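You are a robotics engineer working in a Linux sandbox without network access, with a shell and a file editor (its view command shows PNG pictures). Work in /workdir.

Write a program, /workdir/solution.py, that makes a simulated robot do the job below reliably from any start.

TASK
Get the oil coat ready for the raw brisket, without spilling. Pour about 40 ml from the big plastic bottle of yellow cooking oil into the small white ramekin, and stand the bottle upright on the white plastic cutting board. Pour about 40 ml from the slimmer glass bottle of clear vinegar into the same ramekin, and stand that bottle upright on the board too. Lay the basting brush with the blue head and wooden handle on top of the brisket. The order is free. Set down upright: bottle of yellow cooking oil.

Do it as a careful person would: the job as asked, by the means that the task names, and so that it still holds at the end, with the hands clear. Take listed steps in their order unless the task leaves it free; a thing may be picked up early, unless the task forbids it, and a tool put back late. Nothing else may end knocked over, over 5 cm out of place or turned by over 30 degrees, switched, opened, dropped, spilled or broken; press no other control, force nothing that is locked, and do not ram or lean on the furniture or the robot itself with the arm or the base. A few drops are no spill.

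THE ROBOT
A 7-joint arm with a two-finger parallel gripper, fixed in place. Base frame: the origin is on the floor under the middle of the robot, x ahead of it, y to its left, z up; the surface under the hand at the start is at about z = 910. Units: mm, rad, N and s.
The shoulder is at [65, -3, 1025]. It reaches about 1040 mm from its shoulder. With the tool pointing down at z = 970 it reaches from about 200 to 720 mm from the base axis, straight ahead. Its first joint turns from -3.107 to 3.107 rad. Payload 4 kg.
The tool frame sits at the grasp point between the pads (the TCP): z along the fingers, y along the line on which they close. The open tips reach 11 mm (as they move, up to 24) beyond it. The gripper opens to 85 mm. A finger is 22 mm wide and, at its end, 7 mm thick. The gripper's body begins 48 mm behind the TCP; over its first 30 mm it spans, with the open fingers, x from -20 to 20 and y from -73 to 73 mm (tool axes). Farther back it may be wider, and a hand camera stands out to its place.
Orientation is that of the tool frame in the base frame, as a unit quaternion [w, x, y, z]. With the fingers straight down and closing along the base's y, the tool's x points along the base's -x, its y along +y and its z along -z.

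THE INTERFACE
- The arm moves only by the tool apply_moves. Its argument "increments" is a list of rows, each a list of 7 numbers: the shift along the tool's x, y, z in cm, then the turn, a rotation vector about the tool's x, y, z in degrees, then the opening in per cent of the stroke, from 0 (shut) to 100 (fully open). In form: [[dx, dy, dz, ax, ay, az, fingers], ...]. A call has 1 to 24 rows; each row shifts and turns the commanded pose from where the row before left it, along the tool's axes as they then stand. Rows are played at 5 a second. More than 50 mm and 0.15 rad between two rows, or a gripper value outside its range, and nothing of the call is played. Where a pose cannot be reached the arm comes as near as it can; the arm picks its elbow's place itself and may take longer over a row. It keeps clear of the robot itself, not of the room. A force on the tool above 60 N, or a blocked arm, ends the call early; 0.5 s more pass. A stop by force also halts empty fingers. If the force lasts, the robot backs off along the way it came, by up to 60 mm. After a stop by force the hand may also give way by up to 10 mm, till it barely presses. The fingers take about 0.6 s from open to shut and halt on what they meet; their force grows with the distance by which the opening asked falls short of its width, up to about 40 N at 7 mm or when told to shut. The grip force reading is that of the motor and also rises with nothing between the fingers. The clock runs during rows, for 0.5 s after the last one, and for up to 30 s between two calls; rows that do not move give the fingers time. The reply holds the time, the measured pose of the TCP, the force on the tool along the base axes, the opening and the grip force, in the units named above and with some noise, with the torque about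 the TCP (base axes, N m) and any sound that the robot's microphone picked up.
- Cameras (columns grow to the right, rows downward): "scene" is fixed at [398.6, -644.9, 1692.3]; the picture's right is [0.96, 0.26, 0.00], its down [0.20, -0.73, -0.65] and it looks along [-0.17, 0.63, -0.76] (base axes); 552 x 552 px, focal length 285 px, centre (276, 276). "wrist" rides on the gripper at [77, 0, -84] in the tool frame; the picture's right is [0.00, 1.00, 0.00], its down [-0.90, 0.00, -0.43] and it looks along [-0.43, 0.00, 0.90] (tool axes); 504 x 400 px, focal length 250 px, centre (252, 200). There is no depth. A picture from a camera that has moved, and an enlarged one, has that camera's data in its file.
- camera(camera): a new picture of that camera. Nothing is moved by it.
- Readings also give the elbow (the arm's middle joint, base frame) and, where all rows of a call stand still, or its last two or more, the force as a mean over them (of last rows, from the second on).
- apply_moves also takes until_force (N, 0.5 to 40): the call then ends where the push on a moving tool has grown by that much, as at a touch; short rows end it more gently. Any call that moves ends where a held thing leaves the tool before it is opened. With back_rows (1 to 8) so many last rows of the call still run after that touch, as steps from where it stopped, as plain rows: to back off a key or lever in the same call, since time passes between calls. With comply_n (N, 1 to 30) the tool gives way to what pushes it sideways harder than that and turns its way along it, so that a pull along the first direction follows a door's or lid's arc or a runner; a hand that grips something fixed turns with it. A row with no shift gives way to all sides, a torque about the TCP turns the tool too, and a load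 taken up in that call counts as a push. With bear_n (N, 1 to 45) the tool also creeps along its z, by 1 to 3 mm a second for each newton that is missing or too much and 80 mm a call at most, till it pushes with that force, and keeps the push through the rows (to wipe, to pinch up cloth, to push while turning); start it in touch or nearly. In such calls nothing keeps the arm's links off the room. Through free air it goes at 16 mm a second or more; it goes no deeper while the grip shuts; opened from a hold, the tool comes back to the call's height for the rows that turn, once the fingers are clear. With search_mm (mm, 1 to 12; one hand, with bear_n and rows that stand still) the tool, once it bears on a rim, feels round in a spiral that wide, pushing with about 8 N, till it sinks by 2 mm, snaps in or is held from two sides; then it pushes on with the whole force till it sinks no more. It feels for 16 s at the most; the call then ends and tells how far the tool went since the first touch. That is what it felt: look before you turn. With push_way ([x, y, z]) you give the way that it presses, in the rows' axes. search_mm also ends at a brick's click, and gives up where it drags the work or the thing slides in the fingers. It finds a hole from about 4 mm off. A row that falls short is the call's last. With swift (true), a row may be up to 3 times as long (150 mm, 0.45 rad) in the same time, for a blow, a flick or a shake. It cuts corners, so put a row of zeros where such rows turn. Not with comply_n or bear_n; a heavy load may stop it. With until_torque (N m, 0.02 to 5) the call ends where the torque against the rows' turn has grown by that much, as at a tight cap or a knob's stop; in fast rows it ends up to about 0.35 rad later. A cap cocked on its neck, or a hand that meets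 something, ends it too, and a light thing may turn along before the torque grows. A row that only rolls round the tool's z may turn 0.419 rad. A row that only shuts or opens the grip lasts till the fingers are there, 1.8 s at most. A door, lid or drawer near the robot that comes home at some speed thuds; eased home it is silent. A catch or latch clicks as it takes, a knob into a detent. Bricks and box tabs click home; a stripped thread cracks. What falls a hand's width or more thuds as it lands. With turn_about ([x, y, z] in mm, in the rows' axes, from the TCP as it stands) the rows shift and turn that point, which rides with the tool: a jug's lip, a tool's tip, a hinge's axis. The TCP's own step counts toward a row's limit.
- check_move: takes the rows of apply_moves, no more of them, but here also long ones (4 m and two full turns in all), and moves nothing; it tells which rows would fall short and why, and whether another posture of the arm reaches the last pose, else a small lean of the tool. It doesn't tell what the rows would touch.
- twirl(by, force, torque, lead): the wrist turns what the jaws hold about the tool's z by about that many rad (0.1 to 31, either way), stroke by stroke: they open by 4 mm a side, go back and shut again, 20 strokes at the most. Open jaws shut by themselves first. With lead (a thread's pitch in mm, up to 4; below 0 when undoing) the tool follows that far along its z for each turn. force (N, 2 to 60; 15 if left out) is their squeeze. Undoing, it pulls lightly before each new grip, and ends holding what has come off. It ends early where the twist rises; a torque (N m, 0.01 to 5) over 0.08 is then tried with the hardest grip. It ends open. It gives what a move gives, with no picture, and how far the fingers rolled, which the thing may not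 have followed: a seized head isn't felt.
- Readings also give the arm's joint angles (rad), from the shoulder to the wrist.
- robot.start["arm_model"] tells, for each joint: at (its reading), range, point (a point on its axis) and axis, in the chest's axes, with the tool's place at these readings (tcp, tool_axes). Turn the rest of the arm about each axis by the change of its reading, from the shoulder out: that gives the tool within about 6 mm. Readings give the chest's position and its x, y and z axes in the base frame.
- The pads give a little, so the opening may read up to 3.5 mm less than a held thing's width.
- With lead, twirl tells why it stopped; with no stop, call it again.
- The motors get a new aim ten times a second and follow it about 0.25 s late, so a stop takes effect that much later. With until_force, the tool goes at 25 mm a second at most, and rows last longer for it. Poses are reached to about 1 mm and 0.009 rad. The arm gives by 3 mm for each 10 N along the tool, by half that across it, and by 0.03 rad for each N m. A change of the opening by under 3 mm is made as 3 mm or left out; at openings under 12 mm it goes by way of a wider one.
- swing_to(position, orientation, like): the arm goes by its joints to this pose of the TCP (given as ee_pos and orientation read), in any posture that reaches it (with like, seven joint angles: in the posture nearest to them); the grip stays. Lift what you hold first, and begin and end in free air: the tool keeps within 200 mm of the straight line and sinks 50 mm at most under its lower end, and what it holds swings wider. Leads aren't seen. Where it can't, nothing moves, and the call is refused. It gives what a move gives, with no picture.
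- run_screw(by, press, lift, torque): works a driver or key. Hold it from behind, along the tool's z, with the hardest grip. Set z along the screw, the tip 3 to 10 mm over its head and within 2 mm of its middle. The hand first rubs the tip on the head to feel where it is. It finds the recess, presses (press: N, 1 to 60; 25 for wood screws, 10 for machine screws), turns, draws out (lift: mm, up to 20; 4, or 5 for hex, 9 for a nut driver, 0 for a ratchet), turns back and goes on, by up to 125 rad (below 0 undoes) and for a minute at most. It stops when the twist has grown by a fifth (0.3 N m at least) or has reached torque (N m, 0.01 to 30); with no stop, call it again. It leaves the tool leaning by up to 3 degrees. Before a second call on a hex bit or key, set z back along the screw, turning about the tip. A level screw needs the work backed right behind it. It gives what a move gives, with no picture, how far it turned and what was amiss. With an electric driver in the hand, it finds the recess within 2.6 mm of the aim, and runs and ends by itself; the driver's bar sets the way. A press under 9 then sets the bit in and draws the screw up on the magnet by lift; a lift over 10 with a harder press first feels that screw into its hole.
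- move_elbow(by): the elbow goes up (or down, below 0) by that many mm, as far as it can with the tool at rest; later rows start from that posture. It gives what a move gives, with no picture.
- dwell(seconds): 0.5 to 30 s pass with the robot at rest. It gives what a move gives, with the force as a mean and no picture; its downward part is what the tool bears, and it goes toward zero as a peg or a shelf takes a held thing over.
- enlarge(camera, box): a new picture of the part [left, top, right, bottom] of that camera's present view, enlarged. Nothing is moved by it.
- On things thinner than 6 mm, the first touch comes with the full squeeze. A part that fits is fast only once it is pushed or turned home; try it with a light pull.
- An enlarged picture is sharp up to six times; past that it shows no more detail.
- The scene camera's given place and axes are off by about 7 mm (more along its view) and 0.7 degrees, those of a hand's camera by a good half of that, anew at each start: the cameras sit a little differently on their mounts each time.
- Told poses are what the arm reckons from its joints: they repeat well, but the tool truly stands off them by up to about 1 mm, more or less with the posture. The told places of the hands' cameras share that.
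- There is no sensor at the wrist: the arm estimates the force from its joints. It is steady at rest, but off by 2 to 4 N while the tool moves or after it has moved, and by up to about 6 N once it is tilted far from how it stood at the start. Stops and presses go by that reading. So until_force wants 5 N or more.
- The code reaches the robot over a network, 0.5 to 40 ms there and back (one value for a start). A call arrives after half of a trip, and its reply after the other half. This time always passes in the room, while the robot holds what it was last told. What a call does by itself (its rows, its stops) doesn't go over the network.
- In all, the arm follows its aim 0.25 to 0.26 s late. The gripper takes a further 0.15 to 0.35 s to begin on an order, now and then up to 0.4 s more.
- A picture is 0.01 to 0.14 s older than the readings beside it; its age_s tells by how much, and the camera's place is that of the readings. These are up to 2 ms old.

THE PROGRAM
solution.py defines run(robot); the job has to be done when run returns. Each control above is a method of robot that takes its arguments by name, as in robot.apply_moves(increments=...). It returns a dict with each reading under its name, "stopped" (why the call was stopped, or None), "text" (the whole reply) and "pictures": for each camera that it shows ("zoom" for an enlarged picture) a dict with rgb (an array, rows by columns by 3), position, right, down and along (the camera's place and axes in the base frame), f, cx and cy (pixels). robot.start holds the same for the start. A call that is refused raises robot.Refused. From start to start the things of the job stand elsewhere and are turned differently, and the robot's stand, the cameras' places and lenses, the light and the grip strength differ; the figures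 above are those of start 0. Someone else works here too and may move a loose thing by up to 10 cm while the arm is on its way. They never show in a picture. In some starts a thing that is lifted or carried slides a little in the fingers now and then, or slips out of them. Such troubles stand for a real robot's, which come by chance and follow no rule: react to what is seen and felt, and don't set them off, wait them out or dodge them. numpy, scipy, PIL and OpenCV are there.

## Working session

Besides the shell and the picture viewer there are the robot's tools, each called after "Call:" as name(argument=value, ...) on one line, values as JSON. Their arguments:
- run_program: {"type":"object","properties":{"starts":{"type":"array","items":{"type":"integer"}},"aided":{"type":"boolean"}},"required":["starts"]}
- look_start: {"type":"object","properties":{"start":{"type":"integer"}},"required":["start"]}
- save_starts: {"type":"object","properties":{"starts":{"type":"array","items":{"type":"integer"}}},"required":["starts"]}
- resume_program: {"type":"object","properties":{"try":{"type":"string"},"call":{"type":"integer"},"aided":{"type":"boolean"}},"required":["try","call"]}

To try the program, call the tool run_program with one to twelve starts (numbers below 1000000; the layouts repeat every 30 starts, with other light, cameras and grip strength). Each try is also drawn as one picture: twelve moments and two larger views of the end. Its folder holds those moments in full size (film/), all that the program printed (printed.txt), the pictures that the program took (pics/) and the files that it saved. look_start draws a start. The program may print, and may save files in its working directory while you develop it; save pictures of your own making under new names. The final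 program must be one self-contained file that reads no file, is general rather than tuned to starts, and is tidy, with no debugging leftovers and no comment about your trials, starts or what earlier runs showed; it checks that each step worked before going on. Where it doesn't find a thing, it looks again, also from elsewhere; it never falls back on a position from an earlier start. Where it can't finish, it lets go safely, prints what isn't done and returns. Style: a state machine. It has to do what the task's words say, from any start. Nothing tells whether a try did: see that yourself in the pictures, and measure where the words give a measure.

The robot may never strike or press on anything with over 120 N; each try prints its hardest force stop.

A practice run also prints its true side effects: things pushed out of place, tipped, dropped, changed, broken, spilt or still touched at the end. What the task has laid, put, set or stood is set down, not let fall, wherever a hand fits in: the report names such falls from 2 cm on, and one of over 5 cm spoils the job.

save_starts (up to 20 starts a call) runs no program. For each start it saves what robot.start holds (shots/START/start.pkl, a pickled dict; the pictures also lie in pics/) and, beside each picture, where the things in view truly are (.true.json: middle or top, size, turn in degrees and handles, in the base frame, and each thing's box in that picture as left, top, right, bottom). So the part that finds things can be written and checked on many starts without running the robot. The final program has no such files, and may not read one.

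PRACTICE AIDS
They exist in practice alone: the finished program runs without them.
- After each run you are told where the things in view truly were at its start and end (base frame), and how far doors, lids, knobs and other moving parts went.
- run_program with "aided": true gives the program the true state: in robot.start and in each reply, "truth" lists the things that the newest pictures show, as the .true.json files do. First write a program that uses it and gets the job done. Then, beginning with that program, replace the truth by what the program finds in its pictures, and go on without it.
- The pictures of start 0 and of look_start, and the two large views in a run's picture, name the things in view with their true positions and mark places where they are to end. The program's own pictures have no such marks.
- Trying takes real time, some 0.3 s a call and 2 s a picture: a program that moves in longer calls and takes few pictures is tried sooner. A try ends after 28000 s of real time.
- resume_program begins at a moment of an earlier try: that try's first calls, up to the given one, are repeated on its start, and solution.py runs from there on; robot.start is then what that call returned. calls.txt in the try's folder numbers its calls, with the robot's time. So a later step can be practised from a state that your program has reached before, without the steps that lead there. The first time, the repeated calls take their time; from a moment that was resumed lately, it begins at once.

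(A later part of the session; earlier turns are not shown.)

```bash
cd /workdir && cat src/e_find.py
```

```text
# ---------------------------------------------------------------- finding things

def hide_fingers(view):
    """Marks where the open gripper may stand in a wrist picture as not valid."""
    outline = np.array([(74, 20), (125, 20), (190, 90), (300, 140), (300, 300), (0, 300), (0, 135), (102, 135),
                        (100, 115), (74, 80)])
    for side in (-1, 1):
        cv2.fillPoly(view.valid, [(view.centre + outline * [side, 1] * view.f / 250).astype(np.int32)], 0)
    return view


def white_balance(views):
    """Channel gains that make the bright, colourless things (board, ramekin, paper) a light grey."""
    pixels = np.concatenate([view.rgb[::3, ::3][view.valid[::3, ::3] > 0] for view in views])
    low = pixels.min(1)
    bright = pixels[(low > np.percentile(low, 96)) & (low > 0.75 * pixels.max(1))]
    return 200 / np.median(bright, axis=0)


def ramp(value, low, high):
    return np.clip((value - low) / (high - low), 0, 1)


def lightness(rgb):
    return rgb.min(-1) / 200


def white(rgb):
    return ramp(rgb.min(-1), 70, 130) * ramp(rgb.min(-1) / (rgb.max(-1) + 1), 0.72, 0.85)


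def yellow(rgb):
    red, green, blue = np.moveaxis(rgb, -1, 0)
    return ramp(green - blue, 15, 95) * ramp(green / (red + 1), 0.78, 0.88)


def dark_green(rgb):
    red, green, blue = np.moveaxis(rgb + 8, -1, 0)
    return ramp(green / red, 1.0, 1.25) * ramp(blue / green, 1.15, 0.98) * ramp(green, 170, 120)


def blue(rgb):
    return ramp((rgb[..., 2] - np.maximum(rgb[..., 0], rgb[..., 1])) / (rgb[..., 2] + 30), 0.0, 0.25)


def ring_colour(rgb, bottle):
    return dark_green(rgb) if bottle is OIL else blue(rgb) ** 2 * ramp(rgb[..., 1], 190, 150)


def wood(rgb):
    red, green, blue = np.moveaxis(rgb, -1, 0)
    return ramp(red - blue, 12, 50) * ramp(green / (red + 1), 0.6, 0.7) * ramp(green / (red + 1), 0.93, 0.87)


def meat(rgb):
    red, green, blue = np.moveaxis(rgb, -1, 0)
    reddish = ramp(red - green, 8, 20) * ramp(red - green - 2.5 * (green - blue), -5, 5)
    return reddish * ramp(green / (red + 1), 0.25, 0.35)


def box(length, width, middle=0.0):
    return lambda u, v: (np.abs(u - middle) < length / 2) & (np.abs(v) < width / 2)


def ring(inner, outer):
    return lambda u, v: (np.hypot(u, v) >= inner) & (np.hypot(u, v) < outer)


class Chart:
    """The counter seen from above, put together from several views. Arrays are indexed by x, then y."""

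    def __init__(self, views, cell, corner=Room.CORNER[:2], size=np.multiply(Room.SHAPE[:2], Room.CELL)):
        self.views, self.cell, self.corner = views, cell, np.asarray(corner)
        self.shape = tuple(int(side / cell) for side in size)

    def mean(self, colour, height):
        """A colour score on a level plane, averaged over the views; what only few of them see counts less."""
        grid = np.array([[0, self.cell, self.corner[0]], [self.cell, 0, self.corner[1]], [0, 0, 1]])
        total = 0.0
        for view in self.views:
            layers = np.dstack([colour(view.rgb) * view.valid, view.valid]).astype(np.float32)
            total += cv2.warpPerspective(layers, view.homography(COUNTER + height) @ grid, self.shape[::-1],
                                         flags=cv2.INTER_LINEAR | cv2.WARP_INVERSE_MAP)
        return total[..., 0] / (total[..., 1] + 0.7)

    def places(self):
        return self.corner + self.cell * np.moveaxis(np.indices(self.shape), 0, -1)

    def contrast(self, scores, inside, around, reach, yaw=0.0):
        """At each place, the mean score inside a pattern less that around it."""
        steps = np.arange(-(reach // self.cell), reach // self.cell + 1) * self.cell
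        u, v, _ = np.moveaxis(np.stack(np.meshgrid(steps, steps, 0, indexing="ij"), -1)[:, :, 0] @ turn(2, yaw), -1, 0)
        plus = inside(u, v)
        minus = around(u, v) & ~plus
        return cv2.filter2D(scores, -1, plus / plus.sum() - minus / minus.sum(), borderType=cv2.BORDER_CONSTANT)

    def best(self, match, yaws=(0.0,)):
        """(x, y, yaw) where match(yaw) is highest, and that value."""
        peaks = []
        for yaw in yaws:
            scores = match(yaw)
            place = self.corner + self.cell * np.array(np.unravel_index(scores.argmax(), self.shape))
            peaks.append((scores.max(), *place, yaw))
        score, *pose = max(peaks)
        return np.array(pose), score


def rounded_box(x, y, yaw, length, width, corner, heights):
    """Points round a level box with rounded corners, at each of the heights."""
    angles = (np.arange(24) + 0.5) * np.pi / 12
    rim = np.sign(heading(angles)) * [length / 2 - corner, width / 2 - corner, 0] + corner * heading(angles)
    return np.vstack([rim @ turn(2, yaw).T + [x, y, z] for z in heights])


def board_shape(x, y, yaw, bleed):
    return rounded_box(x, y, yaw, BOARD_SIZE[0] + 2 * bleed, BOARD_SIZE[1] + 2 * bleed, 15.0,
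                       (COUNTER + 3, COUNTER + BOARD_THICKNESS - 1))


def ramekin_shape(x, y, z, bleed=0.0):
    return np.vstack([circle((x, y), radius + bleed, z + height, 60)
                      for radius, height in ((44.5, 43), (44, 45), (42.3, 46), (41, 1))])


def find_board(views):
    chart = Chart(views, 6.0)
    scores = chart.mean(white, BOARD_THICKNESS)
    return chart.best(lambda yaw: chart.contrast(scores, box(*BOARD_SIZE), box(*(BOARD_SIZE + 60)), 280, yaw),
                      np.radians(np.arange(0, 180, 3)))


def find_ramekin(views):
    chart = Chart(views, 3.0)
    scores = chart.mean(white, RAMEKIN_HEIGHT - 3)
    return chart.best(lambda _: chart.contrast(scores, ring(35, 44), ring(50, 64), 66))


def calibrate(views, board, ramekin):
    """Fits the wrist camera's mount to the outlines of the board and the ramekin, whose sizes and heights are known."""
    images = [lightness(view.rgb) for view in views]

    def model(params):
        for view in views:
            view.set_mount(params[:6])
        shapes = board_shape(*params[6:9], params[11]), ramekin_shape(*params[9:11], COUNTER, params[12])
        return [(view, image, shape) for view, image in zip(views, images) for shape in shapes]

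    spread = np.array([3, 3, 5, 0.005, 0.005, 0.005, 10, 10, 0.05, 10, 10, 1, 1])
    params, agree = fit_outlines(model, np.r_[np.zeros(6), board, ramekin[:2], 1.0, 1.0], spread, (18, 9, 5, 3), 0.1)
    model(params)
    return params[:6], params[6:9], params[9:11], agree


def best_foot(chart, board, match):
    """The foot on the counter or the board where match(height of the foot) is highest, and that value."""
    scores = np.where(on_board(board, chart.places()), match(BOARD_THICKNESS), match(0.0))
    (x, y, _), score = chart.best(lambda _: scores)
    return np.array([x, y, COUNTER + BOARD_THICKNESS * on_board(board, np.array([x, y]))]), score


def find_vinegar(views, board):
    """The foot of the standing vinegar bottle, by the blue ring on its neck; and how sure it is."""
    chart = Chart(views, 2.5)

    def match(base):
        neck = chart.mean(blue, base + VINEGAR.ring_height)
        return np.minimum(chart.contrast(neck, ring(12, 17), ring(0, 9), 18),
                          chart.contrast(neck, ring(12, 17), ring(20, 28), 30))

    return best_foot(chart, board, match)


def find_oil(views, board):
    """The foot of the standing oil bottle, by the green ring over the yellow oil; and how sure it is."""
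    chart = Chart(views, 2.5)

    def match(base):
        neck = chart.contrast(chart.mean(dark_green, base + OIL.ring_height), ring(0, 15), ring(20, 30), 32)
        return np.minimum(neck, chart.contrast(chart.mean(yellow, base + 22), ring(0, 42), ring(65, 85), 86))

    return best_foot(chart, board, match)


def fit_oil(views, foot):
    """The foot and the turn of the square oil bottle, from the outline of the oil in it."""
    images = [yellow(view.rgb) for view in views]

    def model(params):
        x, y, yaw, width, depth = params
        points = rounded_box(x, y, yaw, width, width, 20.0, (foot[2] + 4, foot[2] + depth))
        return [(view, image, points) for view, image in zip(views, images)]

    fits = [fit_outlines(model, [*foot[:2], yaw, 90.0, 40.0], np.array([4, 4, 0.5, 4, 15]), (14, 7, 4), 0.1)
            for yaw in np.radians([0, 30, 60])]
    x, y, yaw = max(fits, key=lambda fit: fit[1])[0][:3]
    return np.array([x, y, foot[2]]), yaw


def find_brush(chart, height, yaws):
    """(x, y, yaw) of the brush's middle, the yaw pointing to its head; and how sure it is."""
    head, handle = chart.mean(blue, height), chart.mean(wood, height)

    def match(yaw):
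        blues = chart.contrast(head, box(*BRUSH_HEAD), box(*BRUSH_HEAD + [28, 28, 0]), 125, yaw)
        woods = chart.contrast(handle, box(*BRUSH_HANDLE), box(*BRUSH_HANDLE + [24, 30, 0]), 125, yaw)
        return np.sqrt(np.maximum(blues, 0) * np.maximum(woods, 0))

    return chart.best(match, yaws)


def brush_slide(view, points, along):
    """How far a held brush has slid toward its head, given the points that lay so far along it from its middle."""
    rgb, pixels = cv2.GaussianBlur(view.rgb, (0, 0), 2), view.project(points)[None]
    lit = ramp(rgb.max(-1), 50, 80)
    handle, head = (np.nan_to_num(view.sample((colour(rgb) - 0.4) * lit, pixels)[0]) for colour in (wood, blue))
    return max(np.arange(-40.0, 110.0, 2.0), key=lambda slide: handle[box(*BRUSH_HANDLE)(along - slide, 0)].sum()
               + head[box(*BRUSH_HEAD)(along - slide, 0)].sum() - abs(slide) / 25)


def meat_share(view, place, z):
    """How much of the surface about a place looks like meat."""
    patch = np.array([*place[:2], z]) + np.stack(np.meshgrid(*[np.arange(-50.0, 51, 2)] * 2, 0), -1)[:, :, 0]
    return np.nan_to_num(view.sample(meat(view.rgb), view.project(patch))).mean()


def find_brisket(views):
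    """(x, y, yaw) of the middle and long axis of the brisket's top, and how sure it is."""
    chart = Chart(views, 5.0)
    scores = chart.mean(meat, 38.0)
    (x, y, _), score = chart.best(lambda _: chart.contrast(scores, ring(0, 85), ring(170, 220), 220))
    meaty = ndimage.binary_closing(scores > 0.5 * score, iterations=4)
    parts, _ = ndimage.label(ndimage.binary_opening(meaty, iterations=4))
    places = chart.places()
    near = parts[np.hypot(places[..., 0] - x, places[..., 1] - y) < 40].max()
    if near == 0:
        return np.array([x, y, 0.0]), 0.0
    places = places[ndimage.binary_fill_holes(parts == near)]
    axis = np.linalg.eigh(np.cov(places.T))[1][:, 1]
    return np.array([*places.mean(0), np.arctan2(axis[1], axis[0])]), score


def sweep_heights(view, others):
    """At half size, the height of what each pixel shows: that of the level plane on which other views agree best."""
    def features(view):
        tone, valid = (cv2.resize(image, None, fx=0.5, fy=0.5, interpolation=cv2.INTER_AREA)
                       for image in (np.log(view.rgb + 12), view.valid))
        return np.dstack([tone - 0.7 * cv2.GaussianBlur(tone, (0, 0), 3), valid])

    halve = np.array([[0.5, 0, -0.25], [0, 0.5, -0.25], [0, 0, 1]])
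    above = view.position[2] - COUNTER
    heights = np.r_[-COUNTER, -600, -400, -250, -150, -90, -50, -22, above * (1 - 0.981 ** np.arange(52))]
    own, theirs = features(view), [features(other) for other in others]
    costs = []
    for height in heights:
        back = np.linalg.inv(halve @ view.homography(COUNTER + height))
        best = second = 1.0
        for other, image in zip(others, theirs):
            warped = cv2.warpPerspective(image, halve @ other.homography(COUNTER + height) @ back, own.shape[1::-1],
                                         flags=cv2.INTER_LINEAR | cv2.WARP_INVERSE_MAP)
            unlike = cv2.transform(cv2.absdiff(warped, own), np.array([[1, 1, 1, 30]]) / 3)
            unlike = cv2.GaussianBlur(np.minimum(unlike, 0.15), (0, 0), 1.4)
            best, second = np.minimum(best, unlike), np.minimum(second, np.maximum(best, unlike))
        costs.append((best + second) / 2 + 0.004 * (abs(height) > 15))
    costs = np.array(costs)
    found, least = heights[costs.argmin(0)], costs.min(0)
    higher = np.where(heights[:, None, None] > np.maximum(found, 0) + 40, costs, 1).min(0)
    dark = cv2.resize(lightness(view.rgb), own.shape[1::-1], interpolation=cv2.INTER_AREA) < 0.4
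    sure = (least < 0.13) & (own[..., 3] > 0.99) & (dark | (higher > least + 0.013))
    return np.where(sure, found, np.nan).astype(np.float32)


def map_clutter(views, things, board, shoulder):
    """The height of what stands on each cell of the counter, leaving out the things whose shapes are known."""
    chart = Chart(views, Room.CELL)
    grid = np.array([[0, Room.CELL, chart.corner[0]], [Room.CELL, 0, chart.corner[1]], [0, 0, 1]])
    halve = np.array([[0.5, 0, -0.25], [0, 0.5, -0.25], [0, 0, 1]])
    levels = (np.arange(38) + 0.5) * Room.CELL
    solid = np.zeros((len(levels), *chart.shape))
    for view in views:
        apart = np.array([np.linalg.norm(other.position - view.position) for other in views])
        heights = sweep_heights(view, [views[index] for index in np.argsort(apart) if apart[index] > 60][:6])
        for tiers in things.values():
            points = np.vstack([circle((x, y), radius + 4, z, 12)
                                for x, y, radius, top in tiers for z in (COUNTER, top)])
            if view.depth(points).min() > 15:
                cv2.fillConvexPoly(heights, cv2.convexHull((view.project(points) / 2).astype(np.int32)), np.nan)
        for votes, level in zip(solid, levels):
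            seen = cv2.warpPerspective(heights, halve @ view.homography(COUNTER + level) @ grid, chart.shape[::-1],
                                       flags=cv2.INTER_NEAREST | cv2.WARP_INVERSE_MAP, borderValue=np.nan)
            votes += np.where(seen < level, -1, 1.5 * (seen < level + 45))
    places = chart.places()
    open_air = on_board(board, places) | (np.linalg.norm(places - shoulder[:2], axis=-1) < 260)
    for (x, y, radius, _), *_ in things.values():
        open_air |= np.linalg.norm(places - [x, y], axis=-1) < radius + 25
    solid += np.where(open_air, -1.0, 0.25)
    heights = Room.CELL * np.concatenate([0 * solid[:1], np.cumsum(solid, axis=0)]).argmax(0)
    return ndimage.median_filter(heights, 3)


def surface_height(views, place):
    """The height of a patterned surface about a place: that at which the views' pictures of it are most alike."""
    patch = np.array([*place[:2], 0.0]) + np.stack(np.meshgrid(*[np.arange(-24.0, 25, 3)] * 2, 0), -1)[:, :, 0]
    images = [cv2.GaussianBlur(view.rgb.mean(2), (0, 0), 0.8) for view in views]
    heights, alike = COUNTER + np.arange(10.0, 90.0), []
    seeing = [(view, image) for view, image in zip(views, images) if all(
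        np.isfinite(view.sample(image, view.project(patch + z * UP))).all() for z in heights[[0, -1]])]
    if len(seeing) < 2:
        return None
    for z in heights:
        looks = [view.sample(image, view.project(patch + z * UP)) for view, image in seeing]
        alike.append(np.corrcoef([(look - cv2.GaussianBlur(look, (0, 0), 3)).ravel() for look in looks]).mean())
    return heights[np.argmax(alike)]


# ---------------------------------------------------------------- close looks

def find_ring(view, bottle, centre, axes, normal, reach):
    """The middle of a bottle's ring on a plane through its expected place, and how well it matches at that size.

    The axes have x up the bottle. Only the ring's near side is matched, as its top may mirror the light.
    """
    radius, width = bottle.ring_size
    middle, scale = view.project(centre), view.f / view.depth(centre)
    half = int(1.8 * radius * scale)
    _, across, along = (view.position - centre) @ axes
    angles = np.arctan2(across, along) + np.linspace(-1.4, 2 * np.pi - 1.4, 36, endpoint=False)
    lower, upper = (np.int32(16 * (view.project(centre + (radius * heading(angles)[:, ::-1] + [x, 0, 0]) @ axes.T)
                                   - middle + half)) for x in (-width / 2, width / 2))
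    band, whole = np.zeros((2, 2 * half + 1, 2 * half + 1), np.uint8)
    cv2.fillPoly(band, [np.vstack([lower[:17], upper[16::-1]])], 1, shift=4)
    cv2.fillConvexPoly(whole, cv2.convexHull(np.vstack([lower, upper])), 1, shift=4)
    around = cv2.dilate(whole, None, iterations=int(3 * scale)) - whole
    row = np.ones((1, 2 * int(3 * scale) + 1), np.uint8)
    parts = np.array([band, band & cv2.dilate(around, row), around, around & cv2.dilate(band, row)])
    pattern = np.tensordot([0.6, 0.4, -1.0, -0.5] / (parts.sum((1, 2)) + 1), parts, 1)
    scores = cv2.filter2D(ring_colour(view.rgb, bottle), -1, pattern, borderType=cv2.BORDER_CONSTANT)
    pixels = np.moveaxis(np.indices(scores.shape)[::-1], 0, -1) + 0.5
    scores[np.linalg.norm(pixels - middle, axis=-1) > reach * scale] = 0
    if scores.max() < 0.15:
        return None, 0.0
    near = np.linalg.norm(pixels - pixels.reshape(-1, 2)[scores.argmax()], axis=-1) < 6 * scale
    weights = np.maximum(scores - 0.85 * scores.max(), 0) * near
    ray = view.rays(np.tensordot(weights, pixels) / weights.sum())
    return view.position + ray * ((centre - view.position) @ normal) / (ray @ normal), scores.max()


def find_held_ring(view, hold, tcp, axes):
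    """Where the ring of a held bottle shows clearly in the tool frame, or None. Its size tells how near it is.

    Each search has a reach across the line of sight and shifts along it, and starts from the last result.
    """
    ring, bottle = hold.ring, hold.bottle
    for reach, shifts in ((38, range(-36, 25, 6)), (10, range(-18, 25, 6)), (6, range(-6, 7, 2))):
        finds = []
        for trial in ring + np.outer(shifts, unit(ring + hold.bias - (view.position - tcp) @ axes)):
            centre = tcp + axes @ (trial + hold.bias)
            place, score = find_ring(view, bottle, centre, axes @ hold.frame(trial), view.axes[2], reach)
            if place is not None and -42 < trial[2] + (place - centre) @ axes[:, 2] - bottle.grip_short < 9:
                finds.append((trial + (place - centre) @ axes, score))
        if not finds:
            return None
        rings, scores = map(np.array, zip(*finds))
        ring = np.average(rings, axis=0, weights=np.maximum(scores - 0.96 * scores.max(), 0))
    return ring if scores.max() > 0.4 else None


def ring_likeness(view, hold, tcp, axes):
    """How much what shows of the held ring looks as when it was last placed, and how much of that it still covers."""
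    centre = tcp + axes @ (hold.ring + hold.bias)
    offsets = (np.moveaxis(np.indices(view.valid.shape)[::-1], 0, -1) - view.project(centre)) * [1, 1.6]
    near = np.linalg.norm(offsets, axis=-1) < 26 * view.f / view.depth(centre)
    now, before = (ring_colour(each.rgb[near], hold.bottle) for each in (view, hold.view))
    common = np.minimum(now, before).sum() + 75
    return 2 * common / (now.sum() + before.sum() + 150), common / (before.sum() + 75)


def fit_ramekin(view, guess, reaches):
    """The middle of the ramekin's foot near a guess, and how well its outline shows."""
    image, spread = np.log(view.rgb.min(2) + 10), np.array([8.0, 8.0, 2.0])
    return fit_outlines(lambda foot: [(view, image, ramekin_shape(*foot))], guess, spread, reaches, 0.15)


def inner_wall(view, foot, image, heights):
    """An image's values round the ramekin's inner wall, a row for each height; NaN where it is not seen."""
    wall = foot + RAMEKIN_BORE * heading(np.radians(np.arange(0.0, 360.0, 1.5))) + heights[:, None, None] * UP
    sight = view.position - wall
    at_rim = wall + sight * ((foot[2] + RAMEKIN_HEIGHT - wall[..., 2]) / sight[..., 2])[..., None]
    values = view.sample(image, view.project(wall))
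    values[(np.linalg.norm((at_rim - foot)[..., :2], axis=-1) > RAMEKIN_BORE - 1) | (view.depth(wall) < 15)] = np.nan
    return values


def oil_shows(view, foot):
    """Whether drops, a stream or a pool of oil show in the ramekin, as spots yellower than its dry wall."""
    tint = inner_wall(view, foot, np.log(view.rgb + 5) @ np.float32([0, 1, -1]), np.arange(1.0, 44.0))
    tint = tint[np.isfinite(tint)]
    return len(tint) > 0 and np.sum(tint > np.median(tint) + 0.25) > 15


def wall_profile(view, foot):
    """For heights on the ramekin's inner wall, how clearly a liquid ends there (0 to 1; NaN where it is not seen).

    Under oil the wall looks yellow or olive, and under vinegar a little bluish.
    """
    heights = np.arange(3.0, 36.0, 0.25)
    dryness = inner_wall(view, foot, np.log(view.rgb + 5) @ np.float32([4, -4, 0.6]), heights)
    rise = np.ma.masked_invalid(np.clip((dryness[12:] - dryness[:-12]) / 0.3, -0.33, 1))
    profile = ndimage.gaussian_filter1d(rise.mean(1).filled(0), 1.5)
    return heights[6:-6], np.where(rise.count(1) >= 10, profile, np.nan)


def read_volume(view, foot, last):
    """The ml in the ramekin, which were `last` a moment ago; None where the level does not show."""
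    heights, profile = wall_profile(view, foot)
    volumes = ML_PER_MM * (heights - RAMEKIN_FLOOR)
    edges = np.nan_to_num(profile) * (volumes > last - 20) * (volumes < last + 45)
    if edges.max() < (0.3 if last >= 8 or oil_shows(view, foot) else 0.7):
        return 0.0 if last < 8 and np.isfinite(profile[volumes > 15]).all() else None
    parts, count = ndimage.label(edges > max(0.29, 0.55 * edges.max()))
    top = parts == count
    return max(0.0, np.average(volumes[top], weights=edges[top] - 0.25))
```

Call:
run_program(starts=[900,902,903,904,905,906,909,910,915,920,921,927])

```text
start 900: the program ran to its end; ended at 454 s after 395 calls; force stops 0; side effects: none; picture: runs/034_start900/film.png
truly, at the start (base frame, mm): bottle of cooking oil middle [455.0, 155.0, 1053.0], turned -104.0 degrees; rub bowl middle [366.0, 14.0, 933.0], turned 98.0 degrees; meat board top [400.0, 490.0, 921.0], turned 90.0 degrees; bottle of vinegar middle [390.0, 263.0, 1026.0], turned 90.0 degrees; basting brush middle [550.0, 300.0, 916.0], turned 90.0 degrees; raw beef brisket middle [535.0, -221.0, 932.0]; plastic board middle [400.0, 490.0, 915.0], turned 90.0 degrees; green oil cap middle [467.0, 32.0, 916.0], turned 90.0 degrees; salt dial middle [549.0, -41.0, 1066.0], turned to 0.0 degrees (shut -90.0, open 120.0); used paper towel middle [611.0, 64.0, 923.0], its own corners [[566.0, 150.0, 911.0], [554.0, 71.0, 938.0], [664.0, 62.0, 936.0], [681.0, 102.0, 910.0]], 61% lying open
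truly, at the end (base frame, mm): bottle of cooking oil middle [437.0, 542.0, 1064.0], turned -63.0 degrees; rub bowl middle [366.0, 14.0, 933.0], turned 98.0 degrees; meat board top [400.0, 490.0, 921.0], turned 90.0 degrees; bottle of vinegar middle [334.0, 425.0, 1037.0], turned 103.0 degrees; basting brush middle [541.0, -235.0, 959.0], turned -22.0 degrees; raw beef brisket middle [535.0, -221.0, 932.0]; salt dial middle [549.0, -41.0, 1066.0], turned to 0.0 degrees (shut -90.0, open 120.0)
truly, parts that move: salt dial turns from -90 (shut) to 120 (open) degrees: 0 at the start, 0 to 0 on the way, 0 at the end; dial turns from 0 (shut) to 355 (open) degrees: 0 at the start, 0 to 0 on the way, 0 at the end; kitchen scale tare button slides from 0 (shut) to 2 (open) mm: -0 at the start, -0 to -0 on the way, -0 at the end; head of the pepper mill turns from 0 (shut) to 3600 (open) degrees: -0 at the start, -0 to -0 on the way, -0 at the end; corner drawer slides from 0 (shut) to 425 (open) mm: 0 at the start, 0 to 0 on the way, 0 at the end
GRASP: the held thing left the fingers
poured 37 ml of oil
poured 41 ml of vinegar
The job is done.

start 902: the program ran to its end; ended at 349 s after 318 calls; force stops 0; side effects: none; picture: runs/034_start902/film.png
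truly, at the start (base frame, mm): bottle of cooking oil middle [542.0, -86.0, 1053.0], turned 53.0 degrees; rub bowl middle [249.0, -130.0, 933.0], turned -74.0 degrees; meat board top [629.0, 205.0, 921.0], turned 45.0 degrees; bottle of vinegar middle [364.0, 12.0, 1026.0], turned -60.0 degrees; basting brush middle [739.0, -165.0, 916.0], turned 131.0 degrees; raw beef brisket middle [222.0, -393.0, 932.0]; green oil cap middle [353.0, -166.0, 916.0], turned 45.0 degrees; salt canister middle [361.0, -276.0, 989.0], turned 45.0 degrees; plastic board middle [629.0, 205.0, 915.0], turned 45.0 degrees; used paper towel middle [476.0, -246.0, 923.0], its own corners [[506.0, -153.0, 911.0], [442.0, -200.0, 938.0], [513.0, -285.0, 936.0], [553.0, -268.0, 910.0]], 61% lying open
truly, at the end (base frame, mm): bottle of cooking oil middle [709.0, 277.0, 1064.0], turned 50.0 degrees; rub bowl middle [249.0, -130.0, 933.0], turned -74.0 degrees; meat board top [629.0, 205.0, 921.0], turned 45.0 degrees; bottle of vinegar middle [540.0, 117.0, 1037.0], turned -86.0 degrees; basting brush middle [223.0, -401.0, 958.0], turned -70.0 degrees; raw beef brisket middle [222.0, -393.0, 932.0]
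truly, parts that move: salt dial turns from -90 (shut) to 120 (open) degrees: 0 at the start, 0 to 0 on the way, 0 at the end; kitchen scale tare button slides from 0 (shut) to 2 (open) mm: -0 at the start, -0 to -0 on the way, -0 at the end; utensil drawer slides from 0 (shut) to 385 (open) mm: 0 at the start, 0 to 0 on the way, 0 at the end; dial turns from 0 (shut) to 355 (open) degrees: 0 at the start, 0 to 0 on the way, 0 at the end; head of the pepper mill turns from 0 (shut) to 3600 (open) degrees: -0 at the start, -0 to -0 on the way, -0 at the end
poured 42 ml of oil
poured 43 ml of vinegar
The job is done.

start 903: the program ran to its end; ended at 531 s after 430 calls; force stops 0; side effects: none; picture: runs/034_start903/film.png
truly, at the start (base frame, mm): bottle of cooking oil middle [576.0, 161.0, 1053.0], turned 60.0 degrees; rub bowl middle [461.0, 22.0, 933.0], turned 119.0 degrees; meat board top [500.0, 490.0, 921.0], turned 90.0 degrees; bottle of vinegar middle [490.0, 263.0, 1026.0], turned 90.0 degrees; basting brush middle [650.0, 300.0, 916.0], turned 90.0 degrees; raw beef brisket middle [635.0, -221.0, 932.0]; plastic board middle [500.0, 490.0, 915.0], turned 90.0 degrees
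truly, at the end (base frame, mm): bottle of cooking oil middle [506.0, 601.0, 1064.0], turned 65.0 degrees; rub bowl middle [461.0, 22.0, 933.0], turned 119.0 degrees; meat board top [500.0, 490.0, 921.0], turned 90.0 degrees; bottle of vinegar middle [438.0, 417.0, 1037.0], turned -157.0 degrees; basting brush middle [639.0, -229.0, 958.0], turned -20.0 degrees; raw beef brisket middle [635.0, -221.0, 932.0]
truly, parts that move: salt dial turns from -90 (shut) to 120 (open) degrees: 0 at the start, 0 to 0 on the way, 0 at the end; utensil drawer slides from 0 (shut) to 385 (open) mm: 0 at the start, 0 to 0 on the way, 0 at the end; dial turns from 0 (shut) to 355 (open) degrees: 0 at the start, 0 to 0 on the way, 0 at the end; head of the pepper mill turns from 0 (shut) to 3600 (open) degrees: -0 at the start, -0 to -0 on the way, -0 at the end; kitchen scale tare button slides from 0 (shut) to 2 (open) mm: -0 at the start, -0 to -0 on the way, -0 at the end
GRASP: the held thing left the fingers
poured 40 ml of oil
poured 42 ml of vinegar
PICK_BRUSH: the fingers did not close on the brush's handle
The job is done.

start 904: the program ran to its end; ended at 341 s after 327 calls; force stops 0; side effects: none; picture: runs/034_start904/film.png
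truly, at the start (base frame, mm): bottle of cooking oil middle [293.0, 450.0, 1053.0], turned 105.0 degrees; rub bowl middle [317.0, 259.0, 933.0], turned 149.0 degrees; meat board top [7.0, 629.0, 921.0], turned 135.0 degrees; bottle of vinegar middle [209.0, 359.0, 1026.0], turned -137.0 degrees; basting brush middle [247.0, 601.0, 916.0], turned 135.0 degrees; raw beef brisket middle [605.0, 222.0, 932.0]; salt dial middle [488.0, 359.0, 1066.0], turned to 0.0 degrees (shut -90.0, open 120.0); salt canister middle [488.0, 361.0, 989.0], turned 135.0 degrees; green oil cap middle [378.0, 353.0, 916.0], turned 135.0 degrees; grey baking sheet middle [598.0, 204.0, 919.0], turned 134.0 degrees
truly, at the end (base frame, mm): bottle of cooking oil middle [-78.0, 699.0, 1064.0], turned 158.0 degrees; rub bowl middle [317.0, 259.0, 933.0], turned 149.0 degrees; meat board top [7.0, 629.0, 921.0], turned 135.0 degrees; bottle of vinegar middle [8.0, 529.0, 1037.0], turned -105.0 degrees; basting brush middle [596.0, 218.0, 958.0], turned -171.0 degrees; raw beef brisket middle [605.0, 222.0, 932.0]; salt dial middle [488.0, 359.0, 1066.0], turned to 0.0 degrees (shut -90.0, open 120.0); salt canister middle [488.0, 361.0, 989.0], turned 135.0 degrees
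truly, parts that move: salt dial turns from -90 (shut) to 120 (open) degrees: 0 at the start, 0 to 0 on the way, 0 at the end; kitchen scale tare button slides from 0 (shut) to 2 (open) mm: -0 at the start, -0 to -0 on the way, -0 at the end; dial turns from 0 (shut) to 355 (open) degrees: 0 at the start, 0 to 0 on the way, 0 at the end; head of the pepper mill turns from 0 (shut) to 3600 (open) degrees: -0 at the start, -0 to -0 on the way, -0 at the end; corner drawer slides from 0 (shut) to 425 (open) mm: 0 at the start, 0 to 0 on the way, 0 at the end
poured 41 ml of oil
poured 38 ml of vinegar
The job is done.

start 905: the program ran to its end; ended at 325 s after 307 calls; force stops 0; side effects: none; picture: runs/034_start905/film.png
truly, at the start (base frame, mm): bottle of cooking oil middle [476.0, 161.0, 1053.0], turned 60.0 degrees; rub bowl middle [373.0, 24.0, 933.0], turned 16.0 degrees; meat board top [400.0, 490.0, 921.0], turned 90.0 degrees; bottle of vinegar middle [345.0, 242.0, 1026.0], turned -57.0 degrees; basting brush middle [550.0, 300.0, 916.0], turned 90.0 degrees; raw beef brisket middle [535.0, -221.0, 932.0]; salt dial middle [549.0, -41.0, 1066.0], turned to 0.0 degrees (shut -90.0, open 120.0); salt canister middle [550.0, -40.0, 989.0], turned 90.0 degrees; green oil cap middle [467.0, 32.0, 916.0], turned 90.0 degrees; used paper towel middle [611.0, 64.0, 923.0], its own corners [[566.0, 150.0, 911.0], [554.0, 71.0, 938.0], [664.0, 62.0, 936.0], [681.0, 102.0, 910.0]], 61% lying open; grey baking sheet middle [517.0, -228.0, 919.0], turned 89.0 degrees; pepper lid middle [748.0, -84.0, 1039.0], turned 55.0 degrees; jar of black pepper middle [748.0, -84.0, 977.0], turned 55.0 degrees
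truly, at the end (base frame, mm): bottle of cooking oil middle [396.0, 603.0, 1064.0], turned 120.0 degrees; rub bowl middle [373.0, 24.0, 933.0], turned 16.0 degrees; meat board top [400.0, 490.0, 921.0], turned 90.0 degrees; bottle of vinegar middle [333.0, 423.0, 1037.0], turned -37.0 degrees; basting brush middle [539.0, -228.0, 958.0], turned -21.0 degrees; raw beef brisket middle [535.0, -221.0, 932.0]
truly, parts that move: salt dial turns from -90 (shut) to 120 (open) degrees: 0 at the start, 0 to 0 on the way, 0 at the end; utensil drawer slides from 0 (shut) to 385 (open) mm: 0 at the start, 0 to 0 on the way, 0 at the end; kitchen scale tare button slides from 0 (shut) to 2 (open) mm: -0 at the start, -0 to -0 on the way, -0 at the end; dial turns from 0 (shut) to 355 (open) degrees: 0 at the start, 0 to 0 on the way, 0 at the end; head of the pepper mill turns from 0 (shut) to 3600 (open) degrees: -0 at the start, -0 to -0 on the way, -0 at the end; corner drawer slides from 0 (shut) to 425 (open) mm: 0 at the start, 0 to 0 on the way, 0 at the end
poured 41 ml of oil
poured 40 ml of vinegar
The job is done.

start 906: the program ran to its end; ended at 311 s after 286 calls; force stops 0; side effects: none; picture: runs/034_start906/film.png
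truly, at the start (base frame, mm): bottle of cooking oil middle [476.0, 161.0, 1053.0], turned 60.0 degrees; rub bowl middle [374.0, 29.0, 933.0], turned 180.0 degrees; meat board top [400.0, 490.0, 921.0], turned 90.0 degrees; bottle of vinegar middle [357.0, 243.0, 1026.0], turned 180.0 degrees; basting brush middle [550.0, 300.0, 916.0], turned 90.0 degrees; raw beef brisket middle [535.0, -221.0, 932.0]; salt dial middle [549.0, -41.0, 1066.0], turned to 0.0 degrees (shut -90.0, open 120.0); green oil cap middle [467.0, 32.0, 916.0], turned 90.0 degrees; plastic board middle [400.0, 490.0, 915.0], turned 90.0 degrees
truly, at the end (base frame, mm): bottle of cooking oil middle [402.0, 591.0, 1064.0], turned 120.0 degrees; rub bowl middle [374.0, 29.0, 933.0], turned 180.0 degrees; meat board top [400.0, 490.0, 921.0], turned 90.0 degrees; bottle of vinegar middle [335.0, 425.0, 1037.0], turned -161.0 degrees; basting brush middle [538.0, -229.0, 958.0], turned -21.0 degrees; raw beef brisket middle [535.0, -221.0, 932.0]
truly, parts that move: salt dial turns from -90 (shut) to 120 (open) degrees: 0 at the start, 0 to 0 on the way, 0 at the end; kitchen scale tare button slides from 0 (shut) to 2 (open) mm: -0 at the start, -0 to -0 on the way, -0 at the end; dial turns from 0 (shut) to 355 (open) degrees: 0 at the start, 0 to 0 on the way, 0 at the end; head of the pepper mill turns from 0 (shut) to 3600 (open) degrees: -0 at the start, -0 to -0 on the way, -0 at the end; corner drawer slides from 0 (shut) to 425 (open) mm: 0 at the start, 0 to 0 on the way, 0 at the end
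poured 41 ml of oil
poured 42 ml of vinegar
The job is done.

start 909: the program ran to its end; ended at 405 s after 344 calls; force stops 0; side effects: none; picture: runs/034_start909/film.png
truly, at the start (base frame, mm): bottle of cooking oil middle [517.0, 217.0, 1053.0], turned -1.0 degrees; rub bowl middle [430.0, 42.0, 933.0], turned 5.0 degrees; meat board top [450.0, 540.0, 921.0], turned 90.0 degrees; bottle of vinegar middle [402.0, 270.0, 1026.0], turned -179.0 degrees; basting brush middle [600.0, 350.0, 916.0], turned 90.0 degrees; raw beef brisket middle [585.0, -171.0, 932.0]; salt dial middle [599.0, 9.0, 1066.0], turned to 0.0 degrees (shut -90.0, open 120.0); salt canister middle [600.0, 10.0, 989.0], turned 90.0 degrees; green oil cap middle [517.0, 82.0, 916.0], turned 90.0 degrees; used paper towel middle [661.0, 114.0, 923.0], its own corners [[616.0, 200.0, 911.0], [604.0, 121.0, 938.0], [714.0, 112.0, 936.0], [731.0, 152.0, 910.0]], 61% lying open; grey baking sheet middle [567.0, -178.0, 919.0], turned 89.0 degrees
truly, at the end (base frame, mm): bottle of cooking oil middle [491.0, 591.0, 1064.0], turned 25.0 degrees; rub bowl middle [430.0, 42.0, 933.0], turned 5.0 degrees; meat board top [450.0, 540.0, 921.0], turned 90.0 degrees; bottle of vinegar middle [382.0, 469.0, 1037.0], turned -169.0 degrees; basting brush middle [588.0, -179.0, 958.0], turned -21.0 degrees; raw beef brisket middle [585.0, -171.0, 932.0]; salt dial middle [599.0, 9.0, 1066.0], turned to 0.0 degrees (shut -90.0, open 120.0)
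truly, parts that move: salt dial turns from -90 (shut) to 120 (open) degrees: 0 at the start, 0 to 0 on the way, 0 at the end; utensil drawer slides from 0 (shut) to 385 (open) mm: 0 at the start, 0 to 0 on the way, 0 at the end; dial turns from 0 (shut) to 355 (open) degrees: 0 at the start, 0 to 0 on the way, 0 at the end; kitchen scale tare button slides from 0 (shut) to 2 (open) mm: -0 at the start, -0 to -0 on the way, -0 at the end; head of the pepper mill turns from 0 (shut) to 3600 (open) degrees: -0 at the start, -0 to -0 on the way, -0 at the end; corner drawer slides from 0 (shut) to 425 (open) mm: 0 at the start, 0 to 0 on the way, 0 at the end
poured 41 ml of oil
poured 41 ml of vinegar
LAY_BRUSH: the held thing left the fingers
The job is done.

start 910: the program ran to its end; ended at 345 s after 320 calls; force stops 0; side effects: none; picture: runs/034_start910/film.png
truly, at the start (base frame, mm): bottle of cooking oil middle [521.0, -152.0, 1053.0], turned 15.0 degrees; rub bowl middle [304.0, -219.0, 933.0], turned 43.0 degrees; meat board top [700.0, 134.0, 921.0], turned 45.0 degrees; bottle of vinegar middle [532.0, -19.0, 1026.0], turned 45.0 degrees; basting brush middle [672.0, -106.0, 916.0], turned 45.0 degrees; raw beef brisket middle [293.0, -464.0, 932.0]; plastic board middle [700.0, 134.0, 915.0], turned 45.0 degrees; green oil cap middle [424.0, -237.0, 916.0], turned 45.0 degrees
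truly, at the end (base frame, mm): bottle of cooking oil middle [777.0, 207.0, 1064.0], turned 45.0 degrees; rub bowl middle [304.0, -219.0, 933.0], turned 43.0 degrees; meat board top [700.0, 134.0, 921.0], turned 45.0 degrees; bottle of vinegar middle [611.0, 137.0, 1037.0], turned 74.0 degrees; basting brush middle [292.0, -472.0, 958.0], turned -69.0 degrees; raw beef brisket middle [293.0, -464.0, 932.0]
truly, parts that move: salt dial turns from -90 (shut) to 120 (open) degrees: 0 at the start, 0 to 0 on the way, 0 at the end; head of the pepper mill turns from 0 (shut) to 3600 (open) degrees: -0 at the start, -0 to -0 on the way, -0 at the end; dial turns from 0 (shut) to 355 (open) degrees: 0 at the start, 0 to 0 on the way, 0 at the end; kitchen scale tare button slides from 0 (shut) to 2 (open) mm: -0 at the start, -0 to -0 on the way, -0 at the end; corner drawer slides from 0 (shut) to 425 (open) mm: 0 at the start, 0 to 0 on the way, 0 at the end
poured 42 ml of oil
poured 38 ml of vinegar
The job is done.

start 915: the program ran to its end; ended at 558 s after 433 calls; force stops 0; side effects: none; picture: runs/034_start915/film.png
truly, at the start (base frame, mm): bottle of cooking oil middle [426.0, 161.0, 1053.0], turned 60.0 degrees; rub bowl middle [321.0, 9.0, 933.0], turned 157.0 degrees; meat board top [350.0, 490.0, 921.0], turned 90.0 degrees; bottle of vinegar middle [306.0, 176.0, 1026.0], turned -157.0 degrees; basting brush middle [500.0, 300.0, 916.0], turned 90.0 degrees; raw beef brisket middle [485.0, -221.0, 932.0]; plastic board middle [350.0, 490.0, 915.0], turned 90.0 degrees; head of the pepper mill middle [0.0, 750.0, 1053.0], turned to -0.0 degrees (shut 0.0, open 3600.0)
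truly, at the end (base frame, mm): bottle of cooking oil middle [311.0, 439.0, 1064.0], turned 101.0 degrees; rub bowl middle [321.0, 9.0, 933.0], turned 157.0 degrees; meat board top [350.0, 490.0, 921.0], turned 90.0 degrees; bottle of vinegar middle [420.0, 620.0, 1037.0], turned -105.0 degrees; basting brush middle [491.0, -239.0, 958.0], turned -24.0 degrees; raw beef brisket middle [486.0, -220.0, 932.0]; salt dial middle [499.0, -42.0, 1066.0], turned to 0.0 degrees (shut -90.0, open 120.0)
truly, parts that move: head of the pepper mill turns from 0 (shut) to 3600 (open) degrees: -0 at the start, -0 to -0 on the way, -0 at the end; salt dial turns from -90 (shut) to 120 (open) degrees: 0 at the start, 0 to 0 on the way, 0 at the end; kitchen scale tare button slides from 0 (shut) to 2 (open) mm: -0 at the start, -0 to -0 on the way, -0 at the end; dial turns from 0 (shut) to 355 (open) degrees: 0 at the start, 0 to 0 on the way, 0 at the end
POUR: something is in the way at the ramekin
STAND: a move was stopped: stopped in row 1: the arm was blocked (forearm on something outside); the commanded pose is now the measured one
poured 39 ml of oil
poured 37 ml of vinegar
The job is done.

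start 920: the program ran to its end; ended at 312 s after 286 calls; force stops 0; side effects: none; picture: runs/034_start920/film.png
truly, at the start (base frame, mm): bottle of cooking oil middle [532.0, 255.0, 1053.0], turned 9.0 degrees; rub bowl middle [418.0, 64.0, 933.0], turned -94.0 degrees; meat board top [450.0, 540.0, 921.0], turned 90.0 degrees; bottle of vinegar middle [393.0, 254.0, 1026.0], turned -140.0 degrees; basting brush middle [744.0, 350.0, 916.0], turned 10.0 degrees; raw beef brisket middle [585.0, -171.0, 932.0]; plastic board middle [450.0, 540.0, 915.0], turned 90.0 degrees
truly, at the end (base frame, mm): bottle of cooking oil middle [493.0, 440.0, 1064.0], turned 21.0 degrees; rub bowl middle [418.0, 64.0, 933.0], turned -94.0 degrees; meat board top [450.0, 540.0, 921.0], turned 90.0 degrees; bottle of vinegar middle [380.0, 663.0, 1037.0], turned -159.0 degrees; basting brush middle [589.0, -173.0, 958.0], turned -21.0 degrees; raw beef brisket middle [585.0, -171.0, 932.0]
truly, parts that move: salt dial turns from -90 (shut) to 120 (open) degrees: 0 at the start, 0 to 0 on the way, 0 at the end; utensil drawer slides from 0 (shut) to 385 (open) mm: 0 at the start, 0 to 0 on the way, 0 at the end; dial turns from 0 (shut) to 355 (open) degrees: 0 at the start, 0 to 0 on the way, 0 at the end; corner drawer slides from 0 (shut) to 425 (open) mm: 0 at the start, 0 to 0 on the way, 0 at the end; head of the pepper mill turns from 0 (shut) to 3600 (open) degrees: -0 at the start, -0 to -0 on the way, -0 at the end; kitchen scale tare button slides from 0 (shut) to 2 (open) mm: -0 at the start, -0 to -0 on the way, -0 at the end
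poured 36 ml of oil
poured 38 ml of vinegar
The job is done.

start 921: the program ran to its end; ended at 362 s after 344 calls; force stops 0; side effects: none; picture: runs/034_start921/film.png
truly, at the start (base frame, mm): bottle of cooking oil middle [309.0, 392.0, 1053.0], turned 92.0 degrees; rub bowl middle [313.0, 229.0, 933.0], turned 116.0 degrees; meat board top [350.0, 740.0, 921.0], turned 90.0 degrees; bottle of vinegar middle [568.0, 494.0, 1026.0], turned 1.0 degrees; basting brush middle [500.0, 550.0, 916.0], turned 90.0 degrees; raw beef brisket middle [485.0, 29.0, 932.0]; salt dial middle [499.0, 208.0, 1066.0], turned to 0.0 degrees (shut -90.0, open 120.0); salt canister middle [500.0, 210.0, 989.0], turned 90.0 degrees; grey baking sheet middle [467.0, 22.0, 919.0], turned 89.0 degrees; pepper lid middle [697.0, 166.0, 1039.0], turned 55.0 degrees; green oil cap middle [417.0, 282.0, 916.0], turned 90.0 degrees; jar of black pepper middle [697.0, 166.0, 977.0], turned 55.0 degrees; used paper towel middle [561.0, 313.0, 923.0], its own corners [[516.0, 399.0, 911.0], [504.0, 321.0, 938.0], [614.0, 311.0, 936.0], [631.0, 352.0, 910.0]], 61% lying open
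truly, at the end (base frame, mm): bottle of cooking oil middle [354.0, 846.0, 1064.0], turned 100.0 degrees; rub bowl middle [313.0, 229.0, 933.0], turned 116.0 degrees; meat board top [350.0, 740.0, 921.0], turned 90.0 degrees; bottle of vinegar middle [285.0, 676.0, 1037.0], turned 80.0 degrees; basting brush middle [494.0, 9.0, 958.0], turned -26.0 degrees; raw beef brisket middle [485.0, 29.0, 932.0]; salt dial middle [499.0, 208.0, 1066.0], turned to 0.0 degrees (shut -90.0, open 120.0); salt canister middle [500.0, 210.0, 989.0], turned 90.0 degrees
truly, parts that move: salt dial turns from -90 (shut) to 120 (open) degrees: 0 at the start, 0 to 0 on the way, 0 at the end; utensil drawer slides from 0 (shut) to 385 (open) mm: 0 at the start, 0 to 0 on the way, 0 at the end; kitchen scale tare button slides from 0 (shut) to 2 (open) mm: -0 at the start, -0 to -0 on the way, -0 at the end; dial turns from 0 (shut) to 355 (open) degrees: 0 at the start, 0 to 0 on the way, 0 at the end; head of the pepper mill turns from 0 (shut) to 3600 (open) degrees: -0 at the start, -0 to -0 on the way, -0 at the end; corner drawer slides from 0 (shut) to 425 (open) mm: 0 at the start, 0 to 0 on the way, 0 at the end
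poured 44 ml of oil
poured 39 ml of vinegar
The job is done.

start 927: the program ran to its end; ended at 404 s after 429 calls; force stops 0; side effects: none; picture: runs/034_start927/film.png
truly, at the start (base frame, mm): bottle of cooking oil middle [484.0, 160.0, 1053.0], turned 1.0 degrees; rub bowl middle [416.0, 22.0, 933.0], turned 119.0 degrees; meat board top [450.0, 490.0, 921.0], turned 90.0 degrees; bottle of vinegar middle [440.0, 263.0, 1026.0], turned 90.0 degrees; basting brush middle [600.0, 300.0, 916.0], turned 90.0 degrees; raw beef brisket middle [585.0, -221.0, 932.0]; salt dial middle [599.0, -41.0, 1066.0], turned to 0.0 degrees (shut -90.0, open 120.0); salt canister middle [600.0, -40.0, 989.0], turned 90.0 degrees; green oil cap middle [517.0, 32.0, 916.0], turned 90.0 degrees; used paper towel middle [661.0, 64.0, 923.0], its own corners [[616.0, 150.0, 911.0], [604.0, 71.0, 938.0], [714.0, 62.0, 936.0], [731.0, 102.0, 910.0]], 61% lying open; grey baking sheet middle [567.0, -228.0, 919.0], turned 89.0 degrees; pepper lid middle [798.0, -83.0, 1039.0], turned 55.0 degrees
truly, at the end (base frame, mm): bottle of cooking oil middle [496.0, 600.0, 1064.0], turned 4.0 degrees; rub bowl middle [416.0, 22.0, 933.0], turned 119.0 degrees; meat board top [450.0, 490.0, 921.0], turned 90.0 degrees; bottle of vinegar middle [383.0, 488.0, 1037.0], turned -155.0 degrees; basting brush middle [587.0, -224.0, 958.0], turned -22.0 degrees; raw beef brisket middle [585.0, -221.0, 932.0]
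truly, parts that move: salt dial turns from -90 (shut) to 120 (open) degrees: 0 at the start, 0 to 0 on the way, 0 at the end; kitchen scale tare button slides from 0 (shut) to 2 (open) mm: -0 at the start, -0 to -0 on the way, -0 at the end; dial turns from 0 (shut) to 355 (open) degrees: 0 at the start, 0 to 0 on the way, 0 at the end; utensil drawer slides from 0 (shut) to 385 (open) mm: 0 at the start, 0 to 0 on the way, 0 at the end; head of the pepper mill turns from 0 (shut) to 3600 (open) degrees: -0 at the start, -0 to -0 on the way, -0 at the end
poured 39 ml of oil
poured 40 ml of vinegar
The job is done.
```

View /workdir/runs/034_start915/film.png

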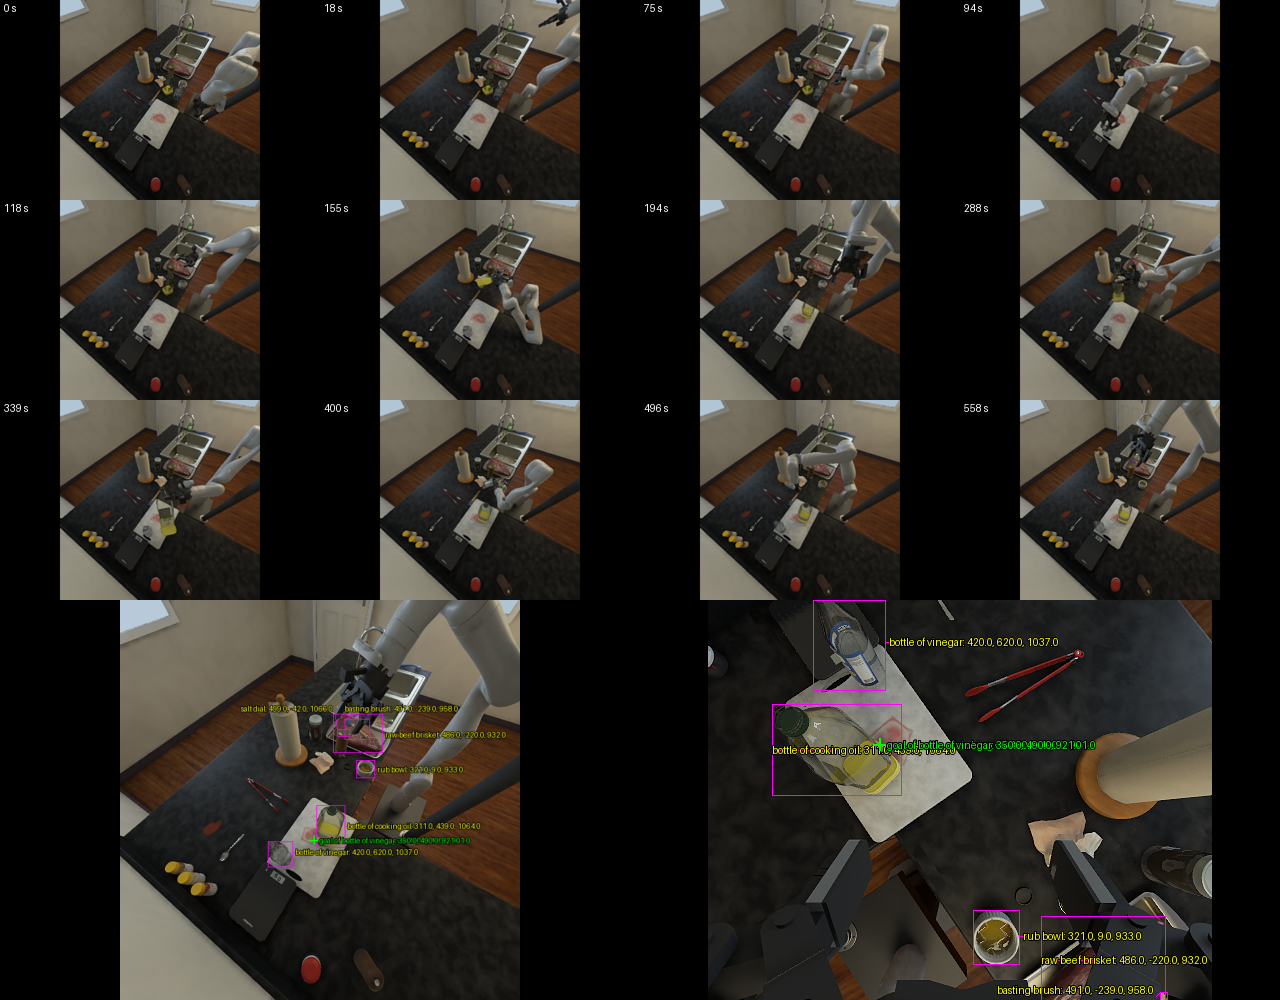

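```bash
cd /workdir; cp solution.py dev/solution_034.py; grep -v camera runs/034_start915/calls.txt | sed -n 20,75p | paste - - - ; ls runs/034_start915/film; cat dev/picat.py
```

```text
38 35.3 s swing_to	40 36.9 s swing_to	42 68.9 s swing_to
43 75.4 s swing_to	44 77.2 s swing_to	46 79.0 s apply_moves
48 80.6 s apply_moves	49 82.6 s apply_moves	50 83.9 s apply_moves
51 88.2 s apply_moves	52 94.5 s apply_moves	53 95.2 s apply_moves
54 96.7 s apply_moves	55 99.5 s apply_moves	56 101.4 s apply_moves
57 103.6 s apply_moves	58 106.1 s apply_moves	60 108.8 s swing_to
61 117.8 s swing_to	63 119.8 s apply_moves	65 121.5 s apply_moves
67 123.1 s apply_moves	68 126.0 s apply_moves	69 127.4 s apply_moves
70 129.0 s apply_moves	72 131.1 s apply_moves	74 138.3 s apply_moves
75 142.2 s apply_moves	77 146.4 s apply_moves	78 148.8 s apply_moves
79 150.9 s apply_moves	81 155.1 s apply_moves	83 161.9 s apply_moves
84 166.8 s apply_moves	86 168.8 s apply_moves	88 169.6 s apply_moves
89 171.2 s apply_moves	90 173.6 s apply_moves	91 175.1 s apply_moves
92 177.3 s apply_moves	93 179.8 s apply_moves	95 182.3 s swing_to
96 194.3 s swing_to	98 195.7 s swing_to	100 197.1 s swing_to
102 198.6 s swing_to	104 200.0 s swing_to	106 201.6 s swing_to
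108 202.9 s swing_to	110 204.4 s swing_to	112 205.8 s swing_to
114 207.4 s swing_to	116 209.0 s swing_to	118 210.4 s swing_to
120 216.2 s swing_to	122 217.8 s swing_to	
00_0s.png
01_18s.png
02_75s.png
03_94s.png
04_118s.png
05_155s.png
06_194s.png
07_288s.png
08_339s.png
09_400s.png
10_496s.png
11_558s.png
import sys,glob
def cams(run):
    t=[float(l.split()[1]) for l in open(run+'/calls.txt') if l.split()[-1]=='camera']
    f=sorted(glob.glob(run+'/pics/*.png'),key=lambda f:int(f.split('/')[-1].split('_')[0]))[2:]
    assert len(t)==len(f),(len(t),len(f))
    return list(zip(t,f))
def picat(run,t): return min(cams(run),key=lambda c:abs(c[0]-t))[1]
if __name__=='__main__': print(*[picat(sys.argv[1],float(t)) for t in sys.argv[2:]])
```

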